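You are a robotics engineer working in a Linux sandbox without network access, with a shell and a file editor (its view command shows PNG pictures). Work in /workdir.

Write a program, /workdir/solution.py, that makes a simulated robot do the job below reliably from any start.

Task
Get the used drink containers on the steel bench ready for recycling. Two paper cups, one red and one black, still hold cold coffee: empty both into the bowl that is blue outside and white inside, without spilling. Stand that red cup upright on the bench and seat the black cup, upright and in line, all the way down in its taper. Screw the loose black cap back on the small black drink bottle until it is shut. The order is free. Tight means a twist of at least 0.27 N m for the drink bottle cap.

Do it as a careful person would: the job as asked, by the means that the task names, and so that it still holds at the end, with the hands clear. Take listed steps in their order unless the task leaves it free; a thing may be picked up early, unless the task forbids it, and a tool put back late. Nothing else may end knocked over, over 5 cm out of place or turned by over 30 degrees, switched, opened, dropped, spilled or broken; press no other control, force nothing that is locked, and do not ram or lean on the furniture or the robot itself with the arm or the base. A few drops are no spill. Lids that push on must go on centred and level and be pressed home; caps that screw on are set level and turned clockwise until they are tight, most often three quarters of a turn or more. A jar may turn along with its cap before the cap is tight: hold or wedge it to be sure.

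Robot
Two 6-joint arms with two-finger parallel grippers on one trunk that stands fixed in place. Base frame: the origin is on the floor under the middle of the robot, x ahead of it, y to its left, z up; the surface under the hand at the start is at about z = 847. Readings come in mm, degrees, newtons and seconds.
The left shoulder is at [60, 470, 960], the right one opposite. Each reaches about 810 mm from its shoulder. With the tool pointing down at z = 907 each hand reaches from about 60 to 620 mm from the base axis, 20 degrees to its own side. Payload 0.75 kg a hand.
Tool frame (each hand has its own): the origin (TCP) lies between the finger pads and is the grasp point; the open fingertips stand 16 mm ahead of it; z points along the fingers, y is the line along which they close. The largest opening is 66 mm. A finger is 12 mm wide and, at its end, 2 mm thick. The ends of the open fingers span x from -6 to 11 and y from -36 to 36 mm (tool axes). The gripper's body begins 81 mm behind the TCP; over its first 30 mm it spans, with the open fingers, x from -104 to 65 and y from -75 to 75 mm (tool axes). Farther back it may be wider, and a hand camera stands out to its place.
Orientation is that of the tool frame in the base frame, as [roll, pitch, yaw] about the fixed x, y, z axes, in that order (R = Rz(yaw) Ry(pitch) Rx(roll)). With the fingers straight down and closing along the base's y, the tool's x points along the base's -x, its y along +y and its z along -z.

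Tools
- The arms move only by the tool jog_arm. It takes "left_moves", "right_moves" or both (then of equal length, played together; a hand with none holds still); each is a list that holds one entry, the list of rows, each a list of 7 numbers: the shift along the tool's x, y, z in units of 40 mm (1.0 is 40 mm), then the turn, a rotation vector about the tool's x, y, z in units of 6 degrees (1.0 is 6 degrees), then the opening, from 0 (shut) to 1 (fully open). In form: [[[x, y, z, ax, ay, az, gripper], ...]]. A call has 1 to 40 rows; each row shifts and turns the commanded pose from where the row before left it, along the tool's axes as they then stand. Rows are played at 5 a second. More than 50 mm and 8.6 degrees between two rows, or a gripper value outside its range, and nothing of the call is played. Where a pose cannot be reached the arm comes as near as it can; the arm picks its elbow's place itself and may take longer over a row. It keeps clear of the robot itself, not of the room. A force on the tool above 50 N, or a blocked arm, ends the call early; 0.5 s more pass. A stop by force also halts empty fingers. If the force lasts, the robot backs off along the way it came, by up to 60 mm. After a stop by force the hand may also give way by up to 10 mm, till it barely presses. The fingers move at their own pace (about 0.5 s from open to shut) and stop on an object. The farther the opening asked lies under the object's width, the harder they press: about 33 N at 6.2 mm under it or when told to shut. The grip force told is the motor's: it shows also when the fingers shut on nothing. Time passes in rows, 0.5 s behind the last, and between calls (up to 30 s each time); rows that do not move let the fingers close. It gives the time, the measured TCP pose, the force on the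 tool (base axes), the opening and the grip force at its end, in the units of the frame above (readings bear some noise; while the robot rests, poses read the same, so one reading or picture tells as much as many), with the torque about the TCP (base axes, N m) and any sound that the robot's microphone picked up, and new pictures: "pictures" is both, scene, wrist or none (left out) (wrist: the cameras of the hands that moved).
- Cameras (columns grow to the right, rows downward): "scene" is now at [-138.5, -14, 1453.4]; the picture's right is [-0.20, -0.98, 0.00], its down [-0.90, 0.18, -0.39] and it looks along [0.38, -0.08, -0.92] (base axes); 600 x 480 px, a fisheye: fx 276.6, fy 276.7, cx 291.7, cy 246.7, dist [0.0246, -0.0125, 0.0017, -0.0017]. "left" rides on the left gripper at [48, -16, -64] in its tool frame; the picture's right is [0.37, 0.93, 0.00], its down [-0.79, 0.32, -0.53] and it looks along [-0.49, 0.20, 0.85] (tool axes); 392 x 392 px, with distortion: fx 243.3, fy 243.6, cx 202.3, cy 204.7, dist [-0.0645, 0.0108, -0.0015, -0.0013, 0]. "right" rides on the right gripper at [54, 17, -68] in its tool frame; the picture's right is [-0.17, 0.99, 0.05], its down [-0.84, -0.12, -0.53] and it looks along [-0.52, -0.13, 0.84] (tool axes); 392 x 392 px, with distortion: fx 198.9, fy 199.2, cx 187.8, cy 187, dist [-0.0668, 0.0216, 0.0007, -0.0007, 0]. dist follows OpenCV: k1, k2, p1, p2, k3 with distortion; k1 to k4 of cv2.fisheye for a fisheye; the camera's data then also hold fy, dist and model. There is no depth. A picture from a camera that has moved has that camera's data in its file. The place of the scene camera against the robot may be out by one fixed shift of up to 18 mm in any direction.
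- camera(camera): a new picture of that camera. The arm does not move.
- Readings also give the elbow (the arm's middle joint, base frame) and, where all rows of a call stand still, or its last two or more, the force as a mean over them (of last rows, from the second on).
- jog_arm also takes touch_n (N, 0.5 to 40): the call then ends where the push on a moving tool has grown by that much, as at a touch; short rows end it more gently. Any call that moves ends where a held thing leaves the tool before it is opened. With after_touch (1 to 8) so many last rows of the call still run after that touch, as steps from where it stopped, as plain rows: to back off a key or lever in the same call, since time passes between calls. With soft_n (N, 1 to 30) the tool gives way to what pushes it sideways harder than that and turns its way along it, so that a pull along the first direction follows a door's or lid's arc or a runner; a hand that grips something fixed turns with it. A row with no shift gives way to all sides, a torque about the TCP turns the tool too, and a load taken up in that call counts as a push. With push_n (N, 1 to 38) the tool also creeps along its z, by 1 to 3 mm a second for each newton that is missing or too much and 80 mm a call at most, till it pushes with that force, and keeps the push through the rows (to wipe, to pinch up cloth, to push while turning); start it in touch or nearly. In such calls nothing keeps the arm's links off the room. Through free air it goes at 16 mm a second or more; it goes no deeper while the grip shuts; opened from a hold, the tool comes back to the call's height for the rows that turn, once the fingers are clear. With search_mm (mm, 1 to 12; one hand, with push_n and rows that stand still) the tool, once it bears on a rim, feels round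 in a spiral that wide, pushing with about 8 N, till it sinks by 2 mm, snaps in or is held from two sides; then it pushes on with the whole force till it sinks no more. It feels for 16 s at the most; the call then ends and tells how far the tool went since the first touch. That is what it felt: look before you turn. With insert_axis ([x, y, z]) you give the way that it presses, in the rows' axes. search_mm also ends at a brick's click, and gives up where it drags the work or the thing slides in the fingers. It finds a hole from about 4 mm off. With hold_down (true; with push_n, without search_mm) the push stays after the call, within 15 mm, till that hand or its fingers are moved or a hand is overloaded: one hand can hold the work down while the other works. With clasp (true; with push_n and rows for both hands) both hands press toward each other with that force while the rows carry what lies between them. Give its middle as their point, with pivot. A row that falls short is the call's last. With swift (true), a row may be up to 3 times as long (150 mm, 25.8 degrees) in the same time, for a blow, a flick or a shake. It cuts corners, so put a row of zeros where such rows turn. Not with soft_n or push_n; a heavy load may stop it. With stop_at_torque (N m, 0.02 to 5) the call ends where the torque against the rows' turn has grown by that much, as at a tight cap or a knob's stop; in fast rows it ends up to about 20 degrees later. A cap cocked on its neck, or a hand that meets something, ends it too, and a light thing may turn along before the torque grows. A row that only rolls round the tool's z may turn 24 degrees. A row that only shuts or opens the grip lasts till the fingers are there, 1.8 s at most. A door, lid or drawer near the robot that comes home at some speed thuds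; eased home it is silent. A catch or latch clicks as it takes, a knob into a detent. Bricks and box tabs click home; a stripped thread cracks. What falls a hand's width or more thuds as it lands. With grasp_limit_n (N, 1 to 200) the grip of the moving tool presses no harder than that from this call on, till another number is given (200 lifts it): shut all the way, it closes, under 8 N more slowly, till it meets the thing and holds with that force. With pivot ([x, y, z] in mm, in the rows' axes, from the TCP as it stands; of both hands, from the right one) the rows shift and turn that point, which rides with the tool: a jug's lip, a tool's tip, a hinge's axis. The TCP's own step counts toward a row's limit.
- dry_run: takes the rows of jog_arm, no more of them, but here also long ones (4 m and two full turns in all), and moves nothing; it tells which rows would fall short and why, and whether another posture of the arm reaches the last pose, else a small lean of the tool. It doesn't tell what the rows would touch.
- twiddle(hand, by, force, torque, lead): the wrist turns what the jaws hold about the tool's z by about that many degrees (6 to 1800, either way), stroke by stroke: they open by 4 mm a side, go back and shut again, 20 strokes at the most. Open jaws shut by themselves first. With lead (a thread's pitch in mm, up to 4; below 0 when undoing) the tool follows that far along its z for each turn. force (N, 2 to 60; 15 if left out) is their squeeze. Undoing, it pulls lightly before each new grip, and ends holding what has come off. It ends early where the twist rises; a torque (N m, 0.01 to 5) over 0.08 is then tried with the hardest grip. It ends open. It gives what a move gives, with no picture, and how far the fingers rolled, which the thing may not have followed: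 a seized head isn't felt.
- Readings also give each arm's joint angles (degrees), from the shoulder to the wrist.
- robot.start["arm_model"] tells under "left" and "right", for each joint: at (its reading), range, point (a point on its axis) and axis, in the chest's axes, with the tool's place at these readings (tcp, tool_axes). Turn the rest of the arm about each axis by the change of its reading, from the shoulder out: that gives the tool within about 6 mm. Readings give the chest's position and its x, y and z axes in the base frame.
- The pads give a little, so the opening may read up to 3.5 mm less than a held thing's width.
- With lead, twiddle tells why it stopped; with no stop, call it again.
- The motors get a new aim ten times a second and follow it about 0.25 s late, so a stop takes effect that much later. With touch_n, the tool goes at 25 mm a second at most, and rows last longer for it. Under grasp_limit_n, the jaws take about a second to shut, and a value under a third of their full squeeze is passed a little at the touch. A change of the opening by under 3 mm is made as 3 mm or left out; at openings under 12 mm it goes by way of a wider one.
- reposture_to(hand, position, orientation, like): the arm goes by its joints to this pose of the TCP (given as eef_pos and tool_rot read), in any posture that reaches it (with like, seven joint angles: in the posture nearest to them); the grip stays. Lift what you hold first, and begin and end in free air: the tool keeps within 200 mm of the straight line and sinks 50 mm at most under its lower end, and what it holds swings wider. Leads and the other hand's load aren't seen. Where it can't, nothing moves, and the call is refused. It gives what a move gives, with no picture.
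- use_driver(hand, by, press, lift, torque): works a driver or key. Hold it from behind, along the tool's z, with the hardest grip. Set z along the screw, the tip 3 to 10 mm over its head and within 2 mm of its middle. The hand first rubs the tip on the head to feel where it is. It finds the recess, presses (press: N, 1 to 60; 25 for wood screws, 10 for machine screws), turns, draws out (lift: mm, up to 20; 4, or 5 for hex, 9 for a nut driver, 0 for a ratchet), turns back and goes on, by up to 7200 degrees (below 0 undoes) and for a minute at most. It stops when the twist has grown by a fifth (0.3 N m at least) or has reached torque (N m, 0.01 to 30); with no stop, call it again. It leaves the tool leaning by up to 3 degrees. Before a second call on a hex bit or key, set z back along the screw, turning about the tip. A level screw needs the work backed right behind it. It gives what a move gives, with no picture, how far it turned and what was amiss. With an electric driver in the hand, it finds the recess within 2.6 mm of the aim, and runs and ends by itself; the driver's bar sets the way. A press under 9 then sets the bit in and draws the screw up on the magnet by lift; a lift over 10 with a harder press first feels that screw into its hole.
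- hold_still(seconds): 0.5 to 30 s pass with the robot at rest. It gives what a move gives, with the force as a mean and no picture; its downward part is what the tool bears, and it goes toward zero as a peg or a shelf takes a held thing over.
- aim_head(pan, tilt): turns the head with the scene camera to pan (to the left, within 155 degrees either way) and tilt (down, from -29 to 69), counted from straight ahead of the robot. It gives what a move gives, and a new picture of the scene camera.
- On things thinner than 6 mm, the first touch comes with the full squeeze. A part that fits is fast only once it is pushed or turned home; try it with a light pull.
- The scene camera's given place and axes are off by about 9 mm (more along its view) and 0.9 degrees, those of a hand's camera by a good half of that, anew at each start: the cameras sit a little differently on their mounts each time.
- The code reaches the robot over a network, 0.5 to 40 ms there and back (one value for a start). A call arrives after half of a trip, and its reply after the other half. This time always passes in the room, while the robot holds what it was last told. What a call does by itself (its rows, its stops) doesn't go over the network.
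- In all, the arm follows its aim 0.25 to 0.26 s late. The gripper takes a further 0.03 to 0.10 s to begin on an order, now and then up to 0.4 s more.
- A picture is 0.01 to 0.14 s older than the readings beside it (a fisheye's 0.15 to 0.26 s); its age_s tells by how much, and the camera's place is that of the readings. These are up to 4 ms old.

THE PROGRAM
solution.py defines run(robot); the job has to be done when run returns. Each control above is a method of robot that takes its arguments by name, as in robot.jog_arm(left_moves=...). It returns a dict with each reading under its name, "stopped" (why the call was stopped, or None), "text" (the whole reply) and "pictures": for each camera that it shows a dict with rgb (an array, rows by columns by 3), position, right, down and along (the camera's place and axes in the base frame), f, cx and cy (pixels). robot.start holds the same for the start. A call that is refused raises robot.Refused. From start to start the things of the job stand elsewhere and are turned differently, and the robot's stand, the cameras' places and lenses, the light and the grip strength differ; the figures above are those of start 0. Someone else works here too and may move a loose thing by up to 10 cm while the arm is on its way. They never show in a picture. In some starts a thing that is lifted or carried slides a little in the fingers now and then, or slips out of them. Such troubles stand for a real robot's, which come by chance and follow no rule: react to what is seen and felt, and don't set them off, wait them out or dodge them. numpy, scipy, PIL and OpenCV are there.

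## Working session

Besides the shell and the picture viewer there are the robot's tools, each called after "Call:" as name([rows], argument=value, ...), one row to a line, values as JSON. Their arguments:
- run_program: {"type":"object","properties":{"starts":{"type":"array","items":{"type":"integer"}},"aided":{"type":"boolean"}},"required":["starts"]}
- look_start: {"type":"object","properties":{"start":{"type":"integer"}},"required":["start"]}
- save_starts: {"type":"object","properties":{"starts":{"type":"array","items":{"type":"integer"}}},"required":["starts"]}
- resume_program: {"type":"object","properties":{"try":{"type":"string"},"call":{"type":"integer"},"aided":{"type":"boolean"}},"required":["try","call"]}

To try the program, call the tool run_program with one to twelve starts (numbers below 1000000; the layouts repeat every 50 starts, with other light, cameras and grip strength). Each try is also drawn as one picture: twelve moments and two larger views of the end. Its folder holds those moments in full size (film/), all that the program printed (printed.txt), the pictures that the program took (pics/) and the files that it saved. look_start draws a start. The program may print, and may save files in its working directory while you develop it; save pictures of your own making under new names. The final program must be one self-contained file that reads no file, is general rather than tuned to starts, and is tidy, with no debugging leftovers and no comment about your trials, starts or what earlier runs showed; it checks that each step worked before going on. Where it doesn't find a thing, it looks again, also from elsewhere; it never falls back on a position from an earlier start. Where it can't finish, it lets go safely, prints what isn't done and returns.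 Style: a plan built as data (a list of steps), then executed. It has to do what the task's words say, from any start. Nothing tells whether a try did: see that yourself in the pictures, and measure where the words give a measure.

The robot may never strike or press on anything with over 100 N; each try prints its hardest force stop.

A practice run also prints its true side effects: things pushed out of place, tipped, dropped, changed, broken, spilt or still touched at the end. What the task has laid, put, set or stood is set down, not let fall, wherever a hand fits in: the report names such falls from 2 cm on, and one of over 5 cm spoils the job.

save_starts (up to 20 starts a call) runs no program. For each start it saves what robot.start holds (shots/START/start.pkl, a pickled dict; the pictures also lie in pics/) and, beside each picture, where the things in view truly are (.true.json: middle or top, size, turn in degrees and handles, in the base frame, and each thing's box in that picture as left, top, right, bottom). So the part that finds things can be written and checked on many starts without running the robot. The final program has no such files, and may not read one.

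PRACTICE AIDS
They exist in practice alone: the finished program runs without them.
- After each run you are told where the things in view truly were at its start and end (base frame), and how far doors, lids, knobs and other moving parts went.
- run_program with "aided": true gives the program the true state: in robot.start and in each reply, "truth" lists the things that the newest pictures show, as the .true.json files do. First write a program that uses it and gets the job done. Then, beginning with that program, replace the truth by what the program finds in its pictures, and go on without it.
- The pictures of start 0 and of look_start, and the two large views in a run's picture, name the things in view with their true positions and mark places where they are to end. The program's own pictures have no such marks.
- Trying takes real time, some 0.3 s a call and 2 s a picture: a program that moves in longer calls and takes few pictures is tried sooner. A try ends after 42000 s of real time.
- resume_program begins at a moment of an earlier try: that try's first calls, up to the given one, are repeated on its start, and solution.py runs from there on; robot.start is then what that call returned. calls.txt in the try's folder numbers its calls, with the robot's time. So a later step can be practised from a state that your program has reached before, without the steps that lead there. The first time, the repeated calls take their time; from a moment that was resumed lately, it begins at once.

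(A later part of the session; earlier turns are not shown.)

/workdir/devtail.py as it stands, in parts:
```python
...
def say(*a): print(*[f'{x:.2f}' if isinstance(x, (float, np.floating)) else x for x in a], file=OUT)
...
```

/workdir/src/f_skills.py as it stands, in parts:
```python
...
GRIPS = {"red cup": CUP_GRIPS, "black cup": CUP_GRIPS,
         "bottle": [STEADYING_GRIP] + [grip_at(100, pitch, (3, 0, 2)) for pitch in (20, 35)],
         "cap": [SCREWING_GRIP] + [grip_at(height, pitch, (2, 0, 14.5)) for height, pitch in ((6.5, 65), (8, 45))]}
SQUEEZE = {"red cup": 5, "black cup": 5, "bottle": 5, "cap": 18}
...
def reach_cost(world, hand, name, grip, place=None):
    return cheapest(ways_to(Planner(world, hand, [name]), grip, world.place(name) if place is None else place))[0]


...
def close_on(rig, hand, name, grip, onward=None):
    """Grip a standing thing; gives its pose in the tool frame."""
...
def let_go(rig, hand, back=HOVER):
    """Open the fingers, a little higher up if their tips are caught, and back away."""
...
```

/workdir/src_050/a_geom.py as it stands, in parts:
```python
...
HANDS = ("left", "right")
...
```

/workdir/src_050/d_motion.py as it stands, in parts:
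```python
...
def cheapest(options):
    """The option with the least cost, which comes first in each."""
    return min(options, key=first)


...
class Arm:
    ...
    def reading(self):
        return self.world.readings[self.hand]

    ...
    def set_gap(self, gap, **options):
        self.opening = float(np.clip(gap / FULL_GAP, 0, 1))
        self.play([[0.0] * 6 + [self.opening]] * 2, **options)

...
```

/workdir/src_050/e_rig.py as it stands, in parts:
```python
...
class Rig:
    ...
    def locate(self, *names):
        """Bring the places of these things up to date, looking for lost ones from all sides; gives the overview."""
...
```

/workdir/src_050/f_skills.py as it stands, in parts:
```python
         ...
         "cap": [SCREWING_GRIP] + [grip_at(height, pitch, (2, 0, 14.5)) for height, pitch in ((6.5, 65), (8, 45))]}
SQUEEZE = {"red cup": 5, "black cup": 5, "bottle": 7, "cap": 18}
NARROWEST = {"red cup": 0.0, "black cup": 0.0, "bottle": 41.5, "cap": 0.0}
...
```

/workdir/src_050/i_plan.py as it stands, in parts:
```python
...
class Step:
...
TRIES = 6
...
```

```bash
cd /workdir && cat exp_soft.py && cat exp_tail.py && cat abort_tail.py && cat src/i_plan.py && cat src/e_rig.py
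```

```text
def _probe(rig):
    w = rig.world; rig.locate("bottle"); SQUEEZE["bottle"] = 3
    _, hand, grip = cheapest((reach_cost(w, h, "bottle", g) + 2 * i, h, g) for h in HANDS for i, g in enumerate(GRIPS["bottle"]))
    close_on(rig, hand, "bottle", grip); a = rig.arms[hand]
    for limit in (3, 4, 5, 7, 9):
        for i in range(12):
            a.set_gap(66 - i % 4 * 1.3); a.set_gap(41.5, grasp_limit_n=limit); say('PROBE', limit, a.reading.gap, a.reading.squeeze)
    let_go(rig, hand)
PLAN = [PLAN[0], Step("probe", _probe)]; TRIES = 1

PLAN = [PLAN[0], PLAN[7], PLAN[8], PLAN[9]]

_call = Rig.call
def _c(self, control, **a):
    r = _call(self, control, **a)
    if 'crack' in r['text'] or r['clock'] > 900: raise SystemError
    return r
Rig.call = _c


# ---------------------------------------------------------------- the plan

def clear_hands(rig):
    """Let go of what the hands grip, set down what they carry, and park them."""
    for hand in sorted(HANDS, key=lambda hand: (hand in rig.world.held, rig.arms[hand].engaged == "bottle")):
        for _ in range(TRIES):
            try:
                if hand in rig.world.held:
                    put_away(rig, hand)
                elif rig.arms[hand].engaged:
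                    let_go(rig, hand)
                rig.park(hand)
                break
            except (Trouble, rig.robot.Refused) as trouble:
                print(f"While clearing the hands: {trouble}")
                trace("Trouble", trouble)  # DEV


def inspect(rig):
    """With the hands clear, see that everything stands and that no coffee is left in the upper cup."""
    def still_unseen(names, views):
        sightings = [rig.study(view) for view in views]
        return [name for name in names if not any(shown.get(name) for shown in sightings)]

    clear_hands(rig)
    world = rig.world
    overview = rig.locate(*(name for name in ("bowl", "bottle", "red cup") if name not in world.standing))
    unseen = still_unseen(world.standing, [overview])
    for hand in HANDS:
        if unseen and not rig.arms[hand].engaged:
            unseen = still_unseen(unseen, rig.pictures_from_lookouts(hand))
    if unseen:
        raise Trouble(f"the {min(unseen)} isn't seen to stand as it should")
    if "red cup" in world.standing and world.shows_coffee(overview, "red cup"):
        raise Trouble("coffee is left in the cups")


@dataclass
class Step:
    what: str
    action: object
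    arguments: tuple = ()
    after: tuple = ("find the things",)


PLAN = [
    Step("find the things", Rig.survey, after=()),
    Step("empty the red cup", empty_cup, ("red cup",)),
    Step("stand the red cup on the bench", stand_red_cup, after=("empty the red cup",)),
    Step("see that the red cup is empty", check_red_cup, after=("stand the red cup on the bench",)),
    Step("empty the black cup", empty_cup, ("black cup",)),
    Step("put the black cup in the red one", nest_cups, after=("see that the red cup is empty", "empty the black cup")),
    Step("press the black cup home", press_cup_home, after=("put the black cup in the red one",)),
    Step("set the cap on the bottle", start_cap),
    Step("tighten the cap", tighten_cap, after=("set the cap on the bottle",)),
    Step("stand the bottle near its old place", return_bottle),
    Step("check the result", inspect),
]
TRIES = 6


def attempt(rig, step):
    for _ in range(TRIES):
        trace("step", step.what)  # DEV
        try:
            step.action(rig, *step.arguments)
            return True
        except (Trouble, rig.robot.Refused) as trouble:
            print(f"Trying to {step.what}: {trouble}")
            trace("Trouble", trouble)  # DEV
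            clear_hands(rig)
    return False


def run(robot):
    rig, to_do = Rig(robot), [step.what for step in PLAN]
    for step in PLAN:
        if not set(step.after) & set(to_do) and attempt(rig, step):
            to_do.remove(step.what)
    clear_hands(rig)
    print("Not done: " + "; ".join(to_do) if to_do else "All steps are done.")


# ---------------------------------------------------------------- looking round

def about_shoulder(hand, inward, reach, height, pitch, splay=0.0):
    """A tool pose, with the arm swung so far toward the middle and the fingers so much less."""
    heading = -SIDE[hand] * inward
    return Pose(flat(shoulder(hand)) + turn(Z * heading) @ X * reach + Z * height,
                tool_axes(heading + SIDE[hand] * splay, pitch))


PARKED = (0, 240, 1157, 90)
LOOKOUTS = ((50, 340, 1130, 88), (66, 390, 1090, 68, 30), (35, 430, 1110, 80, -30))


class Rig:
    """The robot, with what is known of its world."""

    def __init__(self, robot):
        self.robot, self.world = robot, World(read_arms(robot.start))
        self.arms = {hand: Arm(self, hand) for hand in HANDS}
        self.homes, self.bare_spots = {}, []

    def call(self, control, **arguments):
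        reply = getattr(self.robot, control)(**arguments)
        self.world.follow(read_arms(reply))
        trace("call", control, arguments, reply)  # DEV
        return reply

    def check_loads(self):
        """Notice a thing that has left the fingers: they have closed as far as they were told, without a push."""
        for hand, (name, grip) in self.world.held.items():
            arm = self.arms[hand]
            slack = arm.reading.gap < arm.opening * FULL_GAP + 1 and arm.reading.squeeze < 0.7
            if slack or arm.reading.gap < 1.1 * self.world.shapes[name].radius:
                del self.world.held[hand]
                self.world.put(name, (arm.pose @ grip).p, 15.0)
                raise Trouble(f"the {name} slipped out of the {hand} hand")

    def picture(self, camera):
        return View(camera, self.robot.camera(camera=camera)["pictures"][camera], self.world.readings)

    def study(self, view):
        """Learn from a picture. Tells for each thing that it should show whether it does, there or near by."""
        world = self.world
        scores = {name: world.sight(view, name) for name in world.standing}
        second_opinion = view.camera in HANDS and min(scores.values(), default=0) < 0
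        views = [self.picture("scene"), view] if second_opinion else [view]
        return {name: score > 0 or world.follow_up(name, views) for name, score in scores.items() if score}

    def look(self, camera):
        return self.study(self.picture(camera))

    def park(self, hand):
        arm, parked = self.arms[hand], about_shoulder(hand, *PARKED)
        if arm.pose.apart(parked)[0] > 50:
            arm.travel(parked)
            arm.reset_command()

    def at_rest(self, places):
        """The world as it would be with both arms parked and some things elsewhere."""
        world = self.world.imagined(places)
        poses = {hand: about_shoulder(hand, *PARKED) for hand in HANDS}
        world.readings = {hand: Reading(pose, solve_joints(hand, pose), FULL_GAP) for hand, pose in poses.items()}
        return world

    def pictures_from_lookouts(self, hand):
        views = []
        for lookout in LOOKOUTS:
            with contextlib.suppress(Trouble):
                self.arms[hand].travel(about_shoulder(hand, *lookout))
            views.append(self.picture(hand))
        self.park(hand)
        return views

    def locate(self, *names):
        """Bring the places of these things up to date, looking for lost ones from all sides; gives the overview."""
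        world, overview = self.world, self.picture("scene")
        shown = self.study(overview)
        for name in names:
            if name in world.standing and shown.get(name, True):
                continue
            views = [view for hand in HANDS if hand not in world.held
                     for view in self.pictures_from_lookouts(hand)] + [self.picture("scene")]
            if not world.find(name, views):
                raise Trouble(f"the {name} is nowhere to be seen")
        self.note_bare_spots(overview)
        return overview

    def note_bare_spots(self, overview):
        """List the places, among those where the things were found, at which the bench is plain."""
        area = cv2.convexHull(np.array([home[:2] for home in self.homes.values()], np.float32))
        mask = cv2.erode(self.world.mask(overview), np.ones((7, 7)))
        self.bare_spots = []
        for spot in grid(np.arange(250, 700, 25), np.arange(-350, 351, 25), [self.world.bench]):
            outside = -cv2.pointPolygonTest(area, spot[:2].tolist(), True)
            radii = np.arange(3, np.clip(38 + outside, 32, 55), 4)
            if outside < 75 and self.world.bareness(overview, mask, spot, radii) > 0.97:
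                self.bare_spots.append(spot)

    def free_spots(self, name, world):
        """The places at which a thing has room to stand."""
        return [spot for spot in [world.place(name)] + self.bare_spots if world.has_room(name, spot)]

    def survey(self):
        """Find all things, and learn from them how the arms and cameras truly stand."""
        world = self.world
        for hand in HANDS:
            self.park(hand)
        overview = View("scene", self.call("aim_head", pan=0, tilt=42)["pictures"]["scene"], world.readings)
        for name in SHAPES:
            if name != "cap" and name not in world.standing:
                world.find(name, [overview])
        views = []
        for hand in HANDS:
            at_start = View(hand, self.robot.start["pictures"][hand], read_arms(self.robot.start))
            own = self.pictures_from_lookouts(hand) + [at_start]
            world.learn_mount(hand, own)
            views += own
        now = world.readings
        for view in views:
            world.follow(view.readings)
            for name in world.standing:
                world.sight(view, name)
        world.follow(now)
        for name in SHAPES:
            if name not in world.standing and not world.find(name, [overview] + views):
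                raise Trouble(f"the {name} is nowhere to be seen")
        world.sort_cups()
        world.find_rack(overview)
        self.homes = {name: world.place(name) for name in SHAPES}
```

```bash
cd /workdir && cp src_050/f_skills.py src_050/h_bottle.py src/ && diff -r src src_050; cat > exp_soft.py <<'EOF'
def _probe(rig):
    w = rig.world; rig.locate("bottle"); SQUEEZE["bottle"] = 5
    _, hand, grip = cheapest((reach_cost(w, h, "bottle", g) + 2 * i, h, g) for h in HANDS for i, g in enumerate(GRIPS["bottle"]))
    close_on(rig, hand, "bottle", grip); a = rig.arms[hand]
    for limit, gap in ((5, 41.5), (5, 0), (6, 41.5), (6, 0)):
        for i in range(12):
            a.set_gap(66 - i % 4 * 1.3); a.set_gap(gap, grasp_limit_n=limit); say('PROBE', limit, gap, a.reading.gap, a.reading.squeeze)
    let_go(rig, hand)
PLAN = [PLAN[0], Step("probe", _probe)]; TRIES = 1
EOF
python3 build.py dev exp_soft.py abort_tail.py; sed -n '/^class Arm/,$p' src/d_motion.py; cat bgrips.py
```

```text
2049 lines
class Arm:
    """Moves one arm so that its tool truly gets to the poses that are asked."""

    def __init__(self, rig, hand):
        self.rig, self.world, self.hand = rig, rig.world, hand
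        self.command, self.opening = self.reading.pose, 1.0
        self.sense, self.trim = np.ones(6), np.zeros(6)
        self.engaged = None

    @property
    def reading(self):
        return self.world.readings[self.hand]

    @property
    def pose(self):
        return self.world.tool(self.hand)

    @property
    def wound(self):
        """How far the last joint is turned, clockwise as seen along the fingers."""
        return -SIDE[self.hand] * self.reading.joints[5]

    @property
    def scrapes(self):
        """Whether the bench pushes on the tips of the open fingers."""
        tips = self.pose(finger_corners(self.reading.gap, 1, [0]))[:, 2].min()
        return self.hand not in self.world.held and self.reading.squeeze > 1 and tips < self.world.bench + 5

    def reset_command(self):
        """Make the commanded pose a known one again. The arm must be in free air."""
        pose, like = self.reading.pose, solve_joints(self.hand, self.reading.pose)
        with contextlib.suppress(self.rig.robot.Refused):
            self.rig.call("reposture_to", hand=self.hand, position=pose.p.tolist(), like=np.insert(like, 2, 0).tolist(),
                          orientation=Rotation.from_matrix(pose.R).as_euler("xyz", degrees=True).tolist())
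            self.command, self.trim = pose, np.zeros(6)

    def play(self, rows, **options):
        """Play rows; gives the reply if they were cut short. A stop makes both arms aim at where they are."""
        for begin in range(0, len(rows), 40):
            reply = self.rig.call("jog_arm", **{f"{self.hand}_moves": [rows[begin:begin + 40]]}, **options)
            cut_short = reply["stopped"] or "out of reach" in reply["text"]
            for arm in self.rig.arms.values():
                if reply["stopped"] or cut_short and arm is self:
                    arm.command = arm.reading.pose
            self.rig.check_loads()
            if cut_short:
                return reply
        return None

    def aim(self, path, **options):
        """Go through joint angles, a row for each."""
        rows, last = [], self.reading.joints
        for q in path:
            self.sense = np.where(np.abs(q - last) > 0.06, np.sign(q - last), self.sense)
            command = links(self.hand, q + self.trim + friction_lead(self.hand, q, self.sense))[2]
            rows += rows_between(self.command, command, self.opening)
            self.command, last = command, q
        return self.play(rows, **options)

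    def drive(self, path, pace, **options):
        """Follow joint angles at about this many mm a row, easing in and out."""
        path = np.vstack([self.reading.joints, path])
        poses = [links(self.hand, q)[2] for q in path]
        steps = [max(*np.multiply(a.apart(b), (1, 4)), 2 * np.abs(turned).max(), 1e-6)
                 for a, b, turned in zip(poses, poses[1:], np.diff(path, axis=0))]
        run = np.r_[0, np.cumsum(steps)]
        speeds = np.convolve(np.ones(int(run[-1] / pace) + 1), np.ones(3 if run[-1] > 2 * pace else 1))
        stops = run[-1] * np.cumsum(speeds) / speeds.sum()
        return self.aim(np.column_stack([np.interp(stops, run, q) for q in path.T]), **options)

    def path_through(self, poses):
        path = [self.world.joints_for(self.hand, pose) for pose in poses]
        if any(q is None for q in path):
            raise Trouble(f"the {self.hand} arm can't reach far enough")
        return path

    def slide(self, *goals, pace=CREEP, **options):
        """Go straight from pose to pose."""
        poses = [pose for a, b in zip((self.pose,) + goals, goals) for pose in straight(a, b)[1:]]
        return self.drive(self.path_through(poses), pace, **options)

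    def travel(self, goal):
        """Go to a pose round whatever is in the way."""
        for pace in (GENTLE if self.hand in self.world.held else BRISK, GENTLE, CREEP):
            path = Planner(self.world, self.hand).route(self.pose, goal)
            if path is None:
                raise Trouble(f"there is no free way for the {self.hand} arm")
            self.trim *= 0.5
            if not self.drive(path, pace):
                return
        raise Trouble(f"the {self.hand} arm is held up")

    def move_to(self, goal, within=1.3):
        """Go straight to a pose near by, and work off what friction leaves of the move."""
        start = self.pose
        self.slide(goal)
        for corrections in range(8):
            if self.scrapes:
                goal, self.trim = goal.shifted(Z * (self.pose.p[2] + 2 - goal.p[2])), np.zeros(6)
                self.slide(goal)
            distance, angle = self.pose.apart(goal)
            trace("settle", self.hand, self.pose.p - goal.p, angle, self.trim)  # DEV
            if max(distance, angle) < within:
                break
            if corrections >= 2 and distance > 6.5:
                self.world.blocked.append(goal)
                self.trim = np.zeros(6)
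                self.slide(start)
                raise Trouble(f"something is in the way of the {self.hand} hand")
            miss = self.path_through([goal])[0] - self.reading.joints
            miss *= np.abs(miss) > FINE
            gain = np.where(np.sign(miss) == self.sense, 0.7, 0.4)
            self.trim = np.clip(self.trim + np.clip(gain * miss, -0.6, 0.6), -1.5, 1.5)
            self.aim([self.reading.joints + miss])

    def bear_down(self, depth):
        """Press on what holds the tool up by aiming so far under it, and let off all other strain."""
        self.trim = np.zeros(6)
        self.slide(self.pose.shifted(-Z * depth))

    def set_gap(self, gap, **options):
        self.opening = float(np.clip(gap / FULL_GAP, 0, 1))
        self.play([[0.0] * 6 + [self.opening]] * 2, **options)

    def roll(self, angle, about, sink=0.0, step=8.0, **options):
        """Turn about a line along the tool's z, and follow that line by sink."""
        count = int(np.ceil(abs(angle) / step))
        rest = upright([0, 0, 0])
        row = rest.turned(turn(Z * angle / count), about).shifted(Z * sink / count)
        for _ in range(count):
            self.command = self.command @ row
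        return self.play(rows_between(rest, row, self.opening) * count, **options)
import pickle, glob, sys, numpy as np
for d in sorted(sum((glob.glob(f'runs/{r}_start*') for r in sys.argv[1:]), [])):
    try: L = pickle.load(open(d + '/log.pkl', 'rb'))
    except Exception: continue
    C = [c for c in L['calls'] if 'clock' in c[2]]
    out = []; size = None
    for i, (c, a, r) in enumerate(C):
        for t in r.get('truth', []):
            if 'bottle' in t['name'] and 'cap' not in t['name']: size = t.get('size')
        h = 'left' if 'left_moves' in a else 'right'
        if a.get('grasp_limit_n') in (7, 16) or 'crack' in r['text']:
            p = C[i - 1][2]
            out.append(f"{h[0]}{a.get('grasp_limit_n')}:" + (f"({p[h+'_finger_gap']},{p[h+'_finger_force']})" if a.get('grasp_limit_n') != 7 else '') + f"{r[h+'_finger_gap']}/{r[h+'_finger_force']}" + ('CRACK' if 'crack' in r['text'] else ''))
    print(d[5:], size, ' '.join(out))
```

Call:
run_program(starts=[110,118,114,35,274,77,100,120], aided=true)

```text
start 110: the program ran to its end; ended at 243 s after 143 calls; force stops 0; side effects: none; picture: runs/053_start110/film.png
truly, at the start (base frame, mm): used paper cup middle [308.0, -139.0, 872.0], turned -11.0 degrees; used bowl middle [556.0, -20.0, 876.0], turned -110.0 degrees; steel bench top top [658.0, 370.0, 842.0], turned -94.0 degrees; used paper cup middle [415.0, -19.0, 872.0], turned -2.0 degrees; empty drink bottle middle [588.0, -178.0, 923.0], turned -98.0 degrees; drink bottle cap middle [383.0, -207.0, 848.0], turned -60.0 degrees
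truly, at the end (base frame, mm): used paper cup middle [308.0, -139.0, 872.0], turned -11.0 degrees; used bowl middle [556.0, -20.0, 876.0], turned -110.0 degrees; steel bench top top [658.0, 370.0, 842.0], turned -94.0 degrees; used paper cup middle [415.0, -19.0, 872.0], turned -2.0 degrees; empty drink bottle middle [593.0, -179.0, 923.0], turned -100.0 degrees; drink bottle cap middle [383.0, -207.0, 848.0], turned -60.0 degrees
All steps are done.

start 118: the program ran to its end; ended at 251 s after 143 calls; force stops 0; side effects: none; picture: runs/053_start118/film.png
truly, at the start (base frame, mm): used paper cup middle [327.0, 75.0, 877.0], turned -76.0 degrees; used bowl middle [560.0, 55.0, 882.0], turned -176.0 degrees; steel bench top top [642.0, 428.0, 848.0], turned -88.0 degrees; used paper cup middle [323.0, 185.0, 877.0], turned 168.0 degrees; empty drink bottle middle [479.0, -195.0, 929.0], turned 18.0 degrees; drink bottle cap middle [415.0, -181.0, 854.0], turned -64.0 degrees
truly, at the end (base frame, mm): used paper cup middle [327.0, 75.0, 877.0], turned -76.0 degrees; used bowl middle [560.0, 55.0, 882.0], turned -176.0 degrees; steel bench top top [642.0, 428.0, 848.0], turned -88.0 degrees; used paper cup middle [323.0, 185.0, 877.0], turned 168.0 degrees; empty drink bottle middle [477.0, -192.0, 929.0], turned 14.0 degrees; used fork middle [538.0, 332.0, 859.0], turned -82.0 degrees; drink bottle cap middle [415.0, -181.0, 854.0], turned -64.0 degrees
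All steps are done.

start 114: the program ran to its end; ended at 245 s after 139 calls; force stops 0; side effects: none; picture: runs/053_start114/film.png
truly, at the start (base frame, mm): used paper cup middle [450.0, -87.0, 880.0], turned 111.0 degrees; used bowl middle [611.0, -13.0, 885.0], turned -10.0 degrees; steel bench top top [744.0, 341.0, 851.0], turned -97.0 degrees; used paper cup middle [415.0, 154.0, 880.0], turned -51.0 degrees; empty drink bottle middle [523.0, -200.0, 932.0], turned -61.0 degrees; drink bottle cap middle [446.0, -212.0, 857.0], turned -43.0 degrees
truly, at the end (base frame, mm): used paper cup middle [450.0, -87.0, 880.0], turned 111.0 degrees; used bowl middle [611.0, -13.0, 885.0], turned -10.0 degrees; steel bench top top [744.0, 341.0, 851.0], turned -97.0 degrees; used paper cup middle [415.0, 154.0, 880.0], turned -51.0 degrees; empty drink bottle middle [523.0, -196.0, 932.0], turned -50.0 degrees; drink bottle cap middle [446.0, -212.0, 857.0], turned -43.0 degrees
All steps are done.

start 35: the program ran to its end; ended at 249 s after 141 calls; force stops 0; side effects: none; picture: runs/053_start35/film.png
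truly, at the start (base frame, mm): used paper cup middle [284.0, 48.0, 877.0], turned -81.0 degrees; used bowl middle [442.0, -62.0, 882.0], turned -67.0 degrees; steel bench top top [620.0, 395.0, 848.0], turned -92.0 degrees; used paper cup middle [376.0, 280.0, 877.0], turned 179.0 degrees; empty drink bottle middle [568.0, -153.0, 929.0], turned -87.0 degrees; drink bottle cap middle [356.0, -178.0, 854.0], turned -127.0 degrees; used fork middle [520.0, 327.0, 859.0], turned -115.0 degrees
truly, at the end (base frame, mm): used paper cup middle [284.0, 48.0, 877.0], turned -81.0 degrees; used bowl middle [442.0, -62.0, 882.0], turned -67.0 degrees; steel bench top top [620.0, 395.0, 848.0], turned -92.0 degrees; used paper cup middle [376.0, 280.0, 877.0], turned 179.0 degrees; empty drink bottle middle [568.0, -147.0, 929.0], turned -92.0 degrees; used fork middle [520.0, 327.0, 859.0], turned -115.0 degrees; drink bottle cap middle [356.0, -178.0, 854.0], turned -127.0 degrees
truly, parts that move: steel bench drawer slides from 0 (shut) to 605 (open) mm: 0 at the start, 0 to 0 on the way, 0 at the end; dryer start button slides from 0 (shut) to 4 (open) mm: -0 at the start, -0 to -0 on the way, -0 at the end
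All steps are done.

start 274: the program ran to its end; ended at 247 s after 131 calls; force stops 0; side effects: none; picture: runs/053_start274/film.png
truly, at the start (base frame, mm): used paper cup middle [373.0, -75.0, 870.0], turned 68.0 degrees; used bowl middle [544.0, 92.0, 875.0], turned 148.0 degrees; steel bench top top [692.0, 407.0, 841.0], turned -97.0 degrees; used paper cup middle [372.0, 67.0, 870.0], turned -97.0 degrees; empty drink bottle middle [498.0, -272.0, 922.0], turned -86.0 degrees; drink bottle cap middle [373.0, -156.0, 847.0], turned -145.0 degrees
truly, at the end (base frame, mm): used paper cup middle [373.0, -75.0, 870.0], turned 68.0 degrees; used bowl middle [544.0, 92.0, 875.0], turned 148.0 degrees; steel bench top top [692.0, 407.0, 841.0], turned -97.0 degrees; used paper cup middle [372.0, 67.0, 870.0], turned -97.0 degrees; empty drink bottle middle [498.0, -269.0, 922.0], turned -84.0 degrees; drink bottle cap middle [373.0, -156.0, 847.0], turned -145.0 degrees
truly, parts that move: dryer start button slides from 0 (shut) to 4 (open) mm: -0 at the start, -0 to -0 on the way, -0 at the end
All steps are done.

start 77: the program ran to its end; ended at 240 s after 140 calls; force stops 0; side effects: none; picture: runs/053_start77/film.png
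truly, at the start (base frame, mm): used paper cup middle [321.0, 31.0, 875.0], turned -158.0 degrees; used bowl middle [476.0, 28.0, 880.0], turned -7.0 degrees; steel bench top top [635.0, 426.0, 846.0], turned -90.0 degrees; used paper cup middle [340.0, 132.0, 875.0], turned -178.0 degrees; empty drink bottle middle [452.0, -119.0, 927.0], turned 166.0 degrees; drink bottle cap middle [385.0, -168.0, 852.0], turned -129.0 degrees; used fork middle [461.0, 321.0, 857.0], turned -123.0 degrees; used teaspoon middle [548.0, 274.0, 853.0], turned -111.0 degrees
truly, at the end (base frame, mm): used paper cup middle [321.0, 31.0, 875.0], turned -158.0 degrees; used bowl middle [476.0, 28.0, 880.0], turned -7.0 degrees; steel bench top top [635.0, 426.0, 846.0], turned -90.0 degrees; used paper cup middle [340.0, 132.0, 875.0], turned -178.0 degrees; empty drink bottle middle [453.0, -120.0, 927.0], turned 162.0 degrees; used fork middle [461.0, 321.0, 857.0], turned -123.0 degrees; drink bottle cap middle [385.0, -168.0, 852.0], turned -129.0 degrees; used teaspoon middle [548.0, 274.0, 853.0], turned -111.0 degrees
All steps are done.

start 100: the program ran to its end; ended at 252 s after 140 calls; force stops 0; side effects: none; picture: runs/053_start100/film.png
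truly, at the start (base frame, mm): used paper cup middle [308.0, -20.0, 877.0], turned 144.0 degrees; used bowl middle [492.0, 151.0, 881.0], turned 179.0 degrees; steel bench top top [619.0, 475.0, 847.0], turned -89.0 degrees; used paper cup middle [339.0, 201.0, 877.0], turned -5.0 degrees; empty drink bottle middle [569.0, -38.0, 928.0], turned -125.0 degrees; drink bottle cap middle [399.0, -126.0, 853.0], turned -89.0 degrees
truly, at the end (base frame, mm): used paper cup middle [308.0, -20.0, 877.0], turned 144.0 degrees; used bowl middle [492.0, 151.0, 881.0], turned 179.0 degrees; steel bench top top [619.0, 475.0, 847.0], turned -89.0 degrees; used paper cup middle [339.0, 201.0, 877.0], turned -5.0 degrees; empty drink bottle middle [575.0, -44.0, 928.0], turned -126.0 degrees; used fork middle [538.0, 404.0, 858.0], turned -83.0 degrees
All steps are done.

start 120: the program ran to its end; ended at 232 s after 134 calls; force stops 0; side effects: none; picture: runs/053_start120/film.png
truly, at the start (base frame, mm): used paper cup middle [352.0, -44.0, 885.0], turned -103.0 degrees; used bowl middle [517.0, 66.0, 890.0], turned 86.0 degrees; steel bench top top [627.0, 389.0, 856.0], turned -88.0 degrees; used paper cup middle [290.0, 156.0, 885.0], turned -92.0 degrees; empty drink bottle middle [504.0, -285.0, 937.0], turned 17.0 degrees; drink bottle cap middle [396.0, -214.0, 862.0], turned -147.0 degrees; used fork middle [456.0, 300.0, 867.0], turned -51.0 degrees
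truly, at the end (base frame, mm): used paper cup middle [352.0, -44.0, 885.0], turned -103.0 degrees; used bowl middle [517.0, 66.0, 890.0], turned 86.0 degrees; steel bench top top [627.0, 389.0, 856.0], turned -88.0 degrees; used paper cup middle [290.0, 156.0, 885.0], turned -92.0 degrees; empty drink bottle middle [507.0, -286.0, 937.0], turned 18.0 degrees; used fork middle [456.0, 300.0, 867.0], turned -51.0 degrees; drink bottle cap middle [396.0, -214.0, 862.0], turned -147.0 degrees
truly, parts that move: steel bench drawer slides from 0 (shut) to 605 (open) mm: 0 at the start, 0 to 0 on the way, 0 at the end
All steps are done.
```

```bash
cd /workdir && cat > /tmp/p.py <<'EOF'
import glob, sys, collections
for d in sorted(glob.glob(f'runs/{sys.argv[1]}_start*')):
    R = collections.defaultdict(list)
    for l in open(d+'/out.txt'):
        if 'PROBE' in l:
            t = l.split('PROBE')[1].split(); R[tuple(t[:-2])].append((float(t[-2]), float(t[-1])))
    print(d)
    for k, v in R.items(): print('  ', k, ' '.join(f'{g:.1f}/{f:.1f}' for g, f in v))
EOF
python3 /tmp/p.py 053
```

```text
runs/053_start100
   ('5', '41.50') 44.6/3.9 44.6/3.7 45.0/3.9 45.1/3.7 45.1/3.7 46.1/3.3 45.9/3.3 45.4/4.0 45.3/3.7 45.6/3.8 45.6/3.8 45.9/5.5
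   ('5', '0') 46.7/3.0 46.2/3.4 46.2/3.5 45.8/5.2 46.4/2.6 47.2/3.0 45.9/3.1 46.2/3.6 47.0/3.0 46.6/2.7 46.7/2.9 45.8/3.3
   ('6', '41.50') 45.8/4.2 46.7/4.1 46.7/3.6 46.1/5.8 45.0/5.0 46.1/5.0 45.8/3.8 45.1/4.8 45.4/5.6 44.8/5.4 45.4/5.8 45.9/3.5
   ('6', '0') 45.4/5.7 45.0/5.1 45.8/5.0 44.6/6.3 46.7/3.2 45.8/5.3 45.3/5.1 44.5/5.8 45.3/5.8 45.6/4.9 44.6/4.9 45.1/5.1
runs/053_start110
   ('5', '41.50') 44.4/8.5 43.8/4.3 43.8/4.8 44.4/3.8 44.8/3.0 44.2/4.6 44.4/3.5 44.2/4.1 46.2/8.5 44.2/4.7 44.4/4.0 44.2/3.5
   ('5', '0') 46.2/8.2 45.2/2.5 44.6/3.8 46.2/7.7 45.2/3.7 44.2/4.1 44.4/4.1 44.2/4.2 43.8/5.2 44.4/5.1 45.0/4.2 44.4/4.6
   ('6', '41.50') 44.6/4.4 44.2/4.2 44.4/4.2 44.6/3.8 44.4/4.9 44.4/4.5 44.4/4.7 44.8/4.5 44.6/4.2 44.2/4.8 44.8/3.9 43.8/3.3
   ('6', '0') 44.4/3.8 44.2/4.4 44.0/4.1 44.2/4.0 44.2/4.8 44.0/4.1 44.8/8.4 43.6/7.1 44.0/5.3 44.0/4.4 44.4/3.6 43.8/5.0
runs/053_start114
   ('5', '41.50') 44.6/4.2 45.3/2.5 43.8/5.9 44.5/4.6 44.6/4.3 45.4/2.9 44.5/4.5 44.5/4.0 45.1/12.1 45.4/2.7 44.6/4.0 45.4/3.1
   ('5', '0') 44.6/4.3 45.3/2.9 44.6/3.9 44.6/3.9 44.6/4.5 44.5/4.2 44.6/4.0 45.0/4.0 44.6/4.1 44.8/4.2 45.0/3.7 44.3/4.9
   ('6', '41.50') 44.3/5.6 44.0/6.3 44.0/6.0 44.2/6.0 44.2/6.1 45.4/3.7 44.5/5.0 45.0/4.4 44.5/6.4 44.5/5.7 44.6/5.8 44.5/6.3
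   ('6', '0') 45.1/4.4 44.6/6.0 45.0/5.8 45.0/5.4 45.4/4.3 45.3/5.6 46.4/3.0 45.3/5.6 45.8/4.9 45.3/6.3 46.7/7.8 46.6/3.6
runs/053_start118
   ('5', '41.50') 44.2/3.5 43.5/5.3 44.5/3.5 45.1/2.4 44.5/3.8 44.5/3.6 44.5/3.3 44.2/5.1 44.5/3.6 44.2/4.5 43.8/5.6 43.8/4.8
   ('5', '0') 45.4/9.2 44.2/4.6 44.5/4.5 45.4/3.4 44.8/4.1 46.1/2.4 44.5/5.3 44.8/4.8 44.8/4.9 44.5/5.7 45.1/9.6 46.7/11.2
   ('6', '41.50') 44.5/5.7 46.1/5.3 44.5/5.7 45.1/4.8 45.1/7.5 45.8/5.3 45.8/4.5 45.8/4.1 44.8/4.9 46.1/3.7 44.5/5.7 46.1/3.1
   ('6', '0') 44.5/5.9 44.8/5.8 45.4/10.2 46.1/3.2 45.4/4.2 44.8/5.0 45.4/4.1 45.1/4.2 44.5/5.6 46.4/3.3 44.5/5.4 46.7/3.8
runs/053_start120
   ('5', '41.50') 45.6/3.9 45.2/4.7 46.4/2.8 47.2/3.3 46.0/4.2 46.4/3.1 46.4/3.5 46.4/3.2 46.8/2.1 46.4/3.2 46.8/3.1 46.4/3.0
   ('5', '0') 46.8/3.1 46.4/3.3 47.6/2.4 46.4/3.1 46.8/3.0 46.4/5.0 46.8/4.2 46.4/3.3 47.2/3.5 46.4/3.1 47.6/3.0 46.8/3.2
   ('6', '41.50') 46.4/4.7 46.0/5.2 46.8/3.7 46.0/5.6 46.4/4.4 46.0/5.7 46.0/5.5 46.0/5.0 47.2/3.4 46.0/5.3 46.0/5.5 47.2/3.7
   ('6', '0') 46.4/4.0 46.0/5.1 46.4/4.5 46.0/4.3 47.2/3.7 46.0/5.3 46.0/5.2 46.0/5.0 46.0/6.1 46.4/5.0 46.0/5.5 46.0/5.3
runs/053_start274
   ('5', '41.50') 44.5/4.2 44.1/4.6 45.6/9.0 45.8/2.5 44.1/5.6 44.7/4.4 46.0/8.3 45.1/4.3 46.0/4.3 46.2/3.1 46.0/3.2 45.4/4.9
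   ('5', '0') 46.6/2.9 46.2/2.7 47.0/3.8 46.4/3.4 47.0/2.4 46.4/3.7 47.5/3.3 46.2/3.1 47.0/2.5 46.4/3.3 46.2/3.3 45.8/4.2
   ('6', '41.50') 46.8/3.9 45.6/5.7 47.0/2.9 46.0/4.4 46.0/5.7 45.6/3.4 46.2/5.9 45.8/4.5 46.8/3.3 46.2/5.7 45.8/5.8 46.6/3.2
   ('6', '0') 47.0/3.6 45.1/3.8 46.8/3.0 44.9/4.1 46.8/8.8 46.2/3.3 45.8/5.3 46.2/4.1 46.8/3.6 44.9/5.9 44.5/5.1 46.6/3.7
runs/053_start35
   ('5', '41.50') 44.2/3.7 44.4/3.3 44.2/4.1 44.9/2.7 44.2/3.8 43.5/5.5 44.4/3.3 43.2/5.8 44.4/4.0 44.6/3.9 44.6/3.5 45.3/3.0
   ('5', '0') 44.6/4.1 44.9/3.2 44.6/3.8 43.9/5.1 44.9/3.6 45.1/3.9 45.8/2.7 45.1/3.5 45.1/3.9 44.9/4.2 45.3/4.3 45.5/4.2
   ('6', '41.50') 44.9/5.5 45.1/4.9 46.0/5.1 45.3/4.6 47.1/4.2 46.0/5.4 46.2/5.6 45.1/5.4 46.2/3.7 46.2/3.5 44.9/5.2 45.8/3.2
   ('6', '0') 46.0/5.6 46.2/4.8 47.1/2.9 44.9/5.0 46.0/3.6 46.0/5.3 45.5/4.2 44.4/6.4 46.5/3.7 46.2/3.2 44.6/5.7 45.1/5.7
runs/053_start77
   ('5', '41.50') 45.2/7.8 44.2/5.7 45.5/7.7 45.2/4.4 45.0/4.2 45.2/3.3 46.0/2.3 45.5/4.4 45.2/4.5 45.5/4.4 45.5/4.6 45.5/5.0
   ('5', '0') 45.5/5.0 45.5/4.4 46.5/3.7 46.5/3.4 46.0/4.0 45.8/3.8 46.5/3.1 45.8/4.7 46.0/3.5 46.0/3.3 46.2/3.8 46.0/4.4
   ('6', '41.50') 45.5/5.6 45.0/5.7 45.5/5.7 45.0/5.3 45.8/4.3 45.5/5.1 45.0/5.9 46.5/2.9 45.2/6.1 45.0/6.0 45.2/6.1 45.5/5.1
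   ('6', '0') 47.0/2.4 45.2/5.1 45.8/5.0 45.2/5.9 45.5/4.7 45.5/5.4 46.0/7.9 45.5/4.8 44.8/6.2 45.5/5.0 45.0/6.2 45.5/5.3
```

```bash
cd /workdir && sed -i 's/"bottle": 7, "cap": 18/"bottle": 6, "cap": 18/' src/f_skills.py && python3 build.py dev abort_tail.py && grep -n "truth" src/*.py | head; ls runs | sed 's/.*_start//' | sort -n | uniq | tr '\n' ' '
```

```text
2040 lines
0 1 2 3 4 5 6 7 8 9 11 12 14 18 19 20 21 22 23 24 25 26 27 28 29 30 31 32 33 34 35 36 37 38 39 51 52 53 54 55 56 57 58 59 60 61 62 63 64 65 66 67 71 72 77 80 81 82 84 85 100 101 102 103 104 105 106 107 108 109 110 111 112 113 114 115 116 117 118 119 120 121 122 123 124 125 126 127 128 129 130 131 132 136 137 138 139 157 158 159 164 183 185 201 202 207 210 211 213 218 222 227 238 253 274 286 
```

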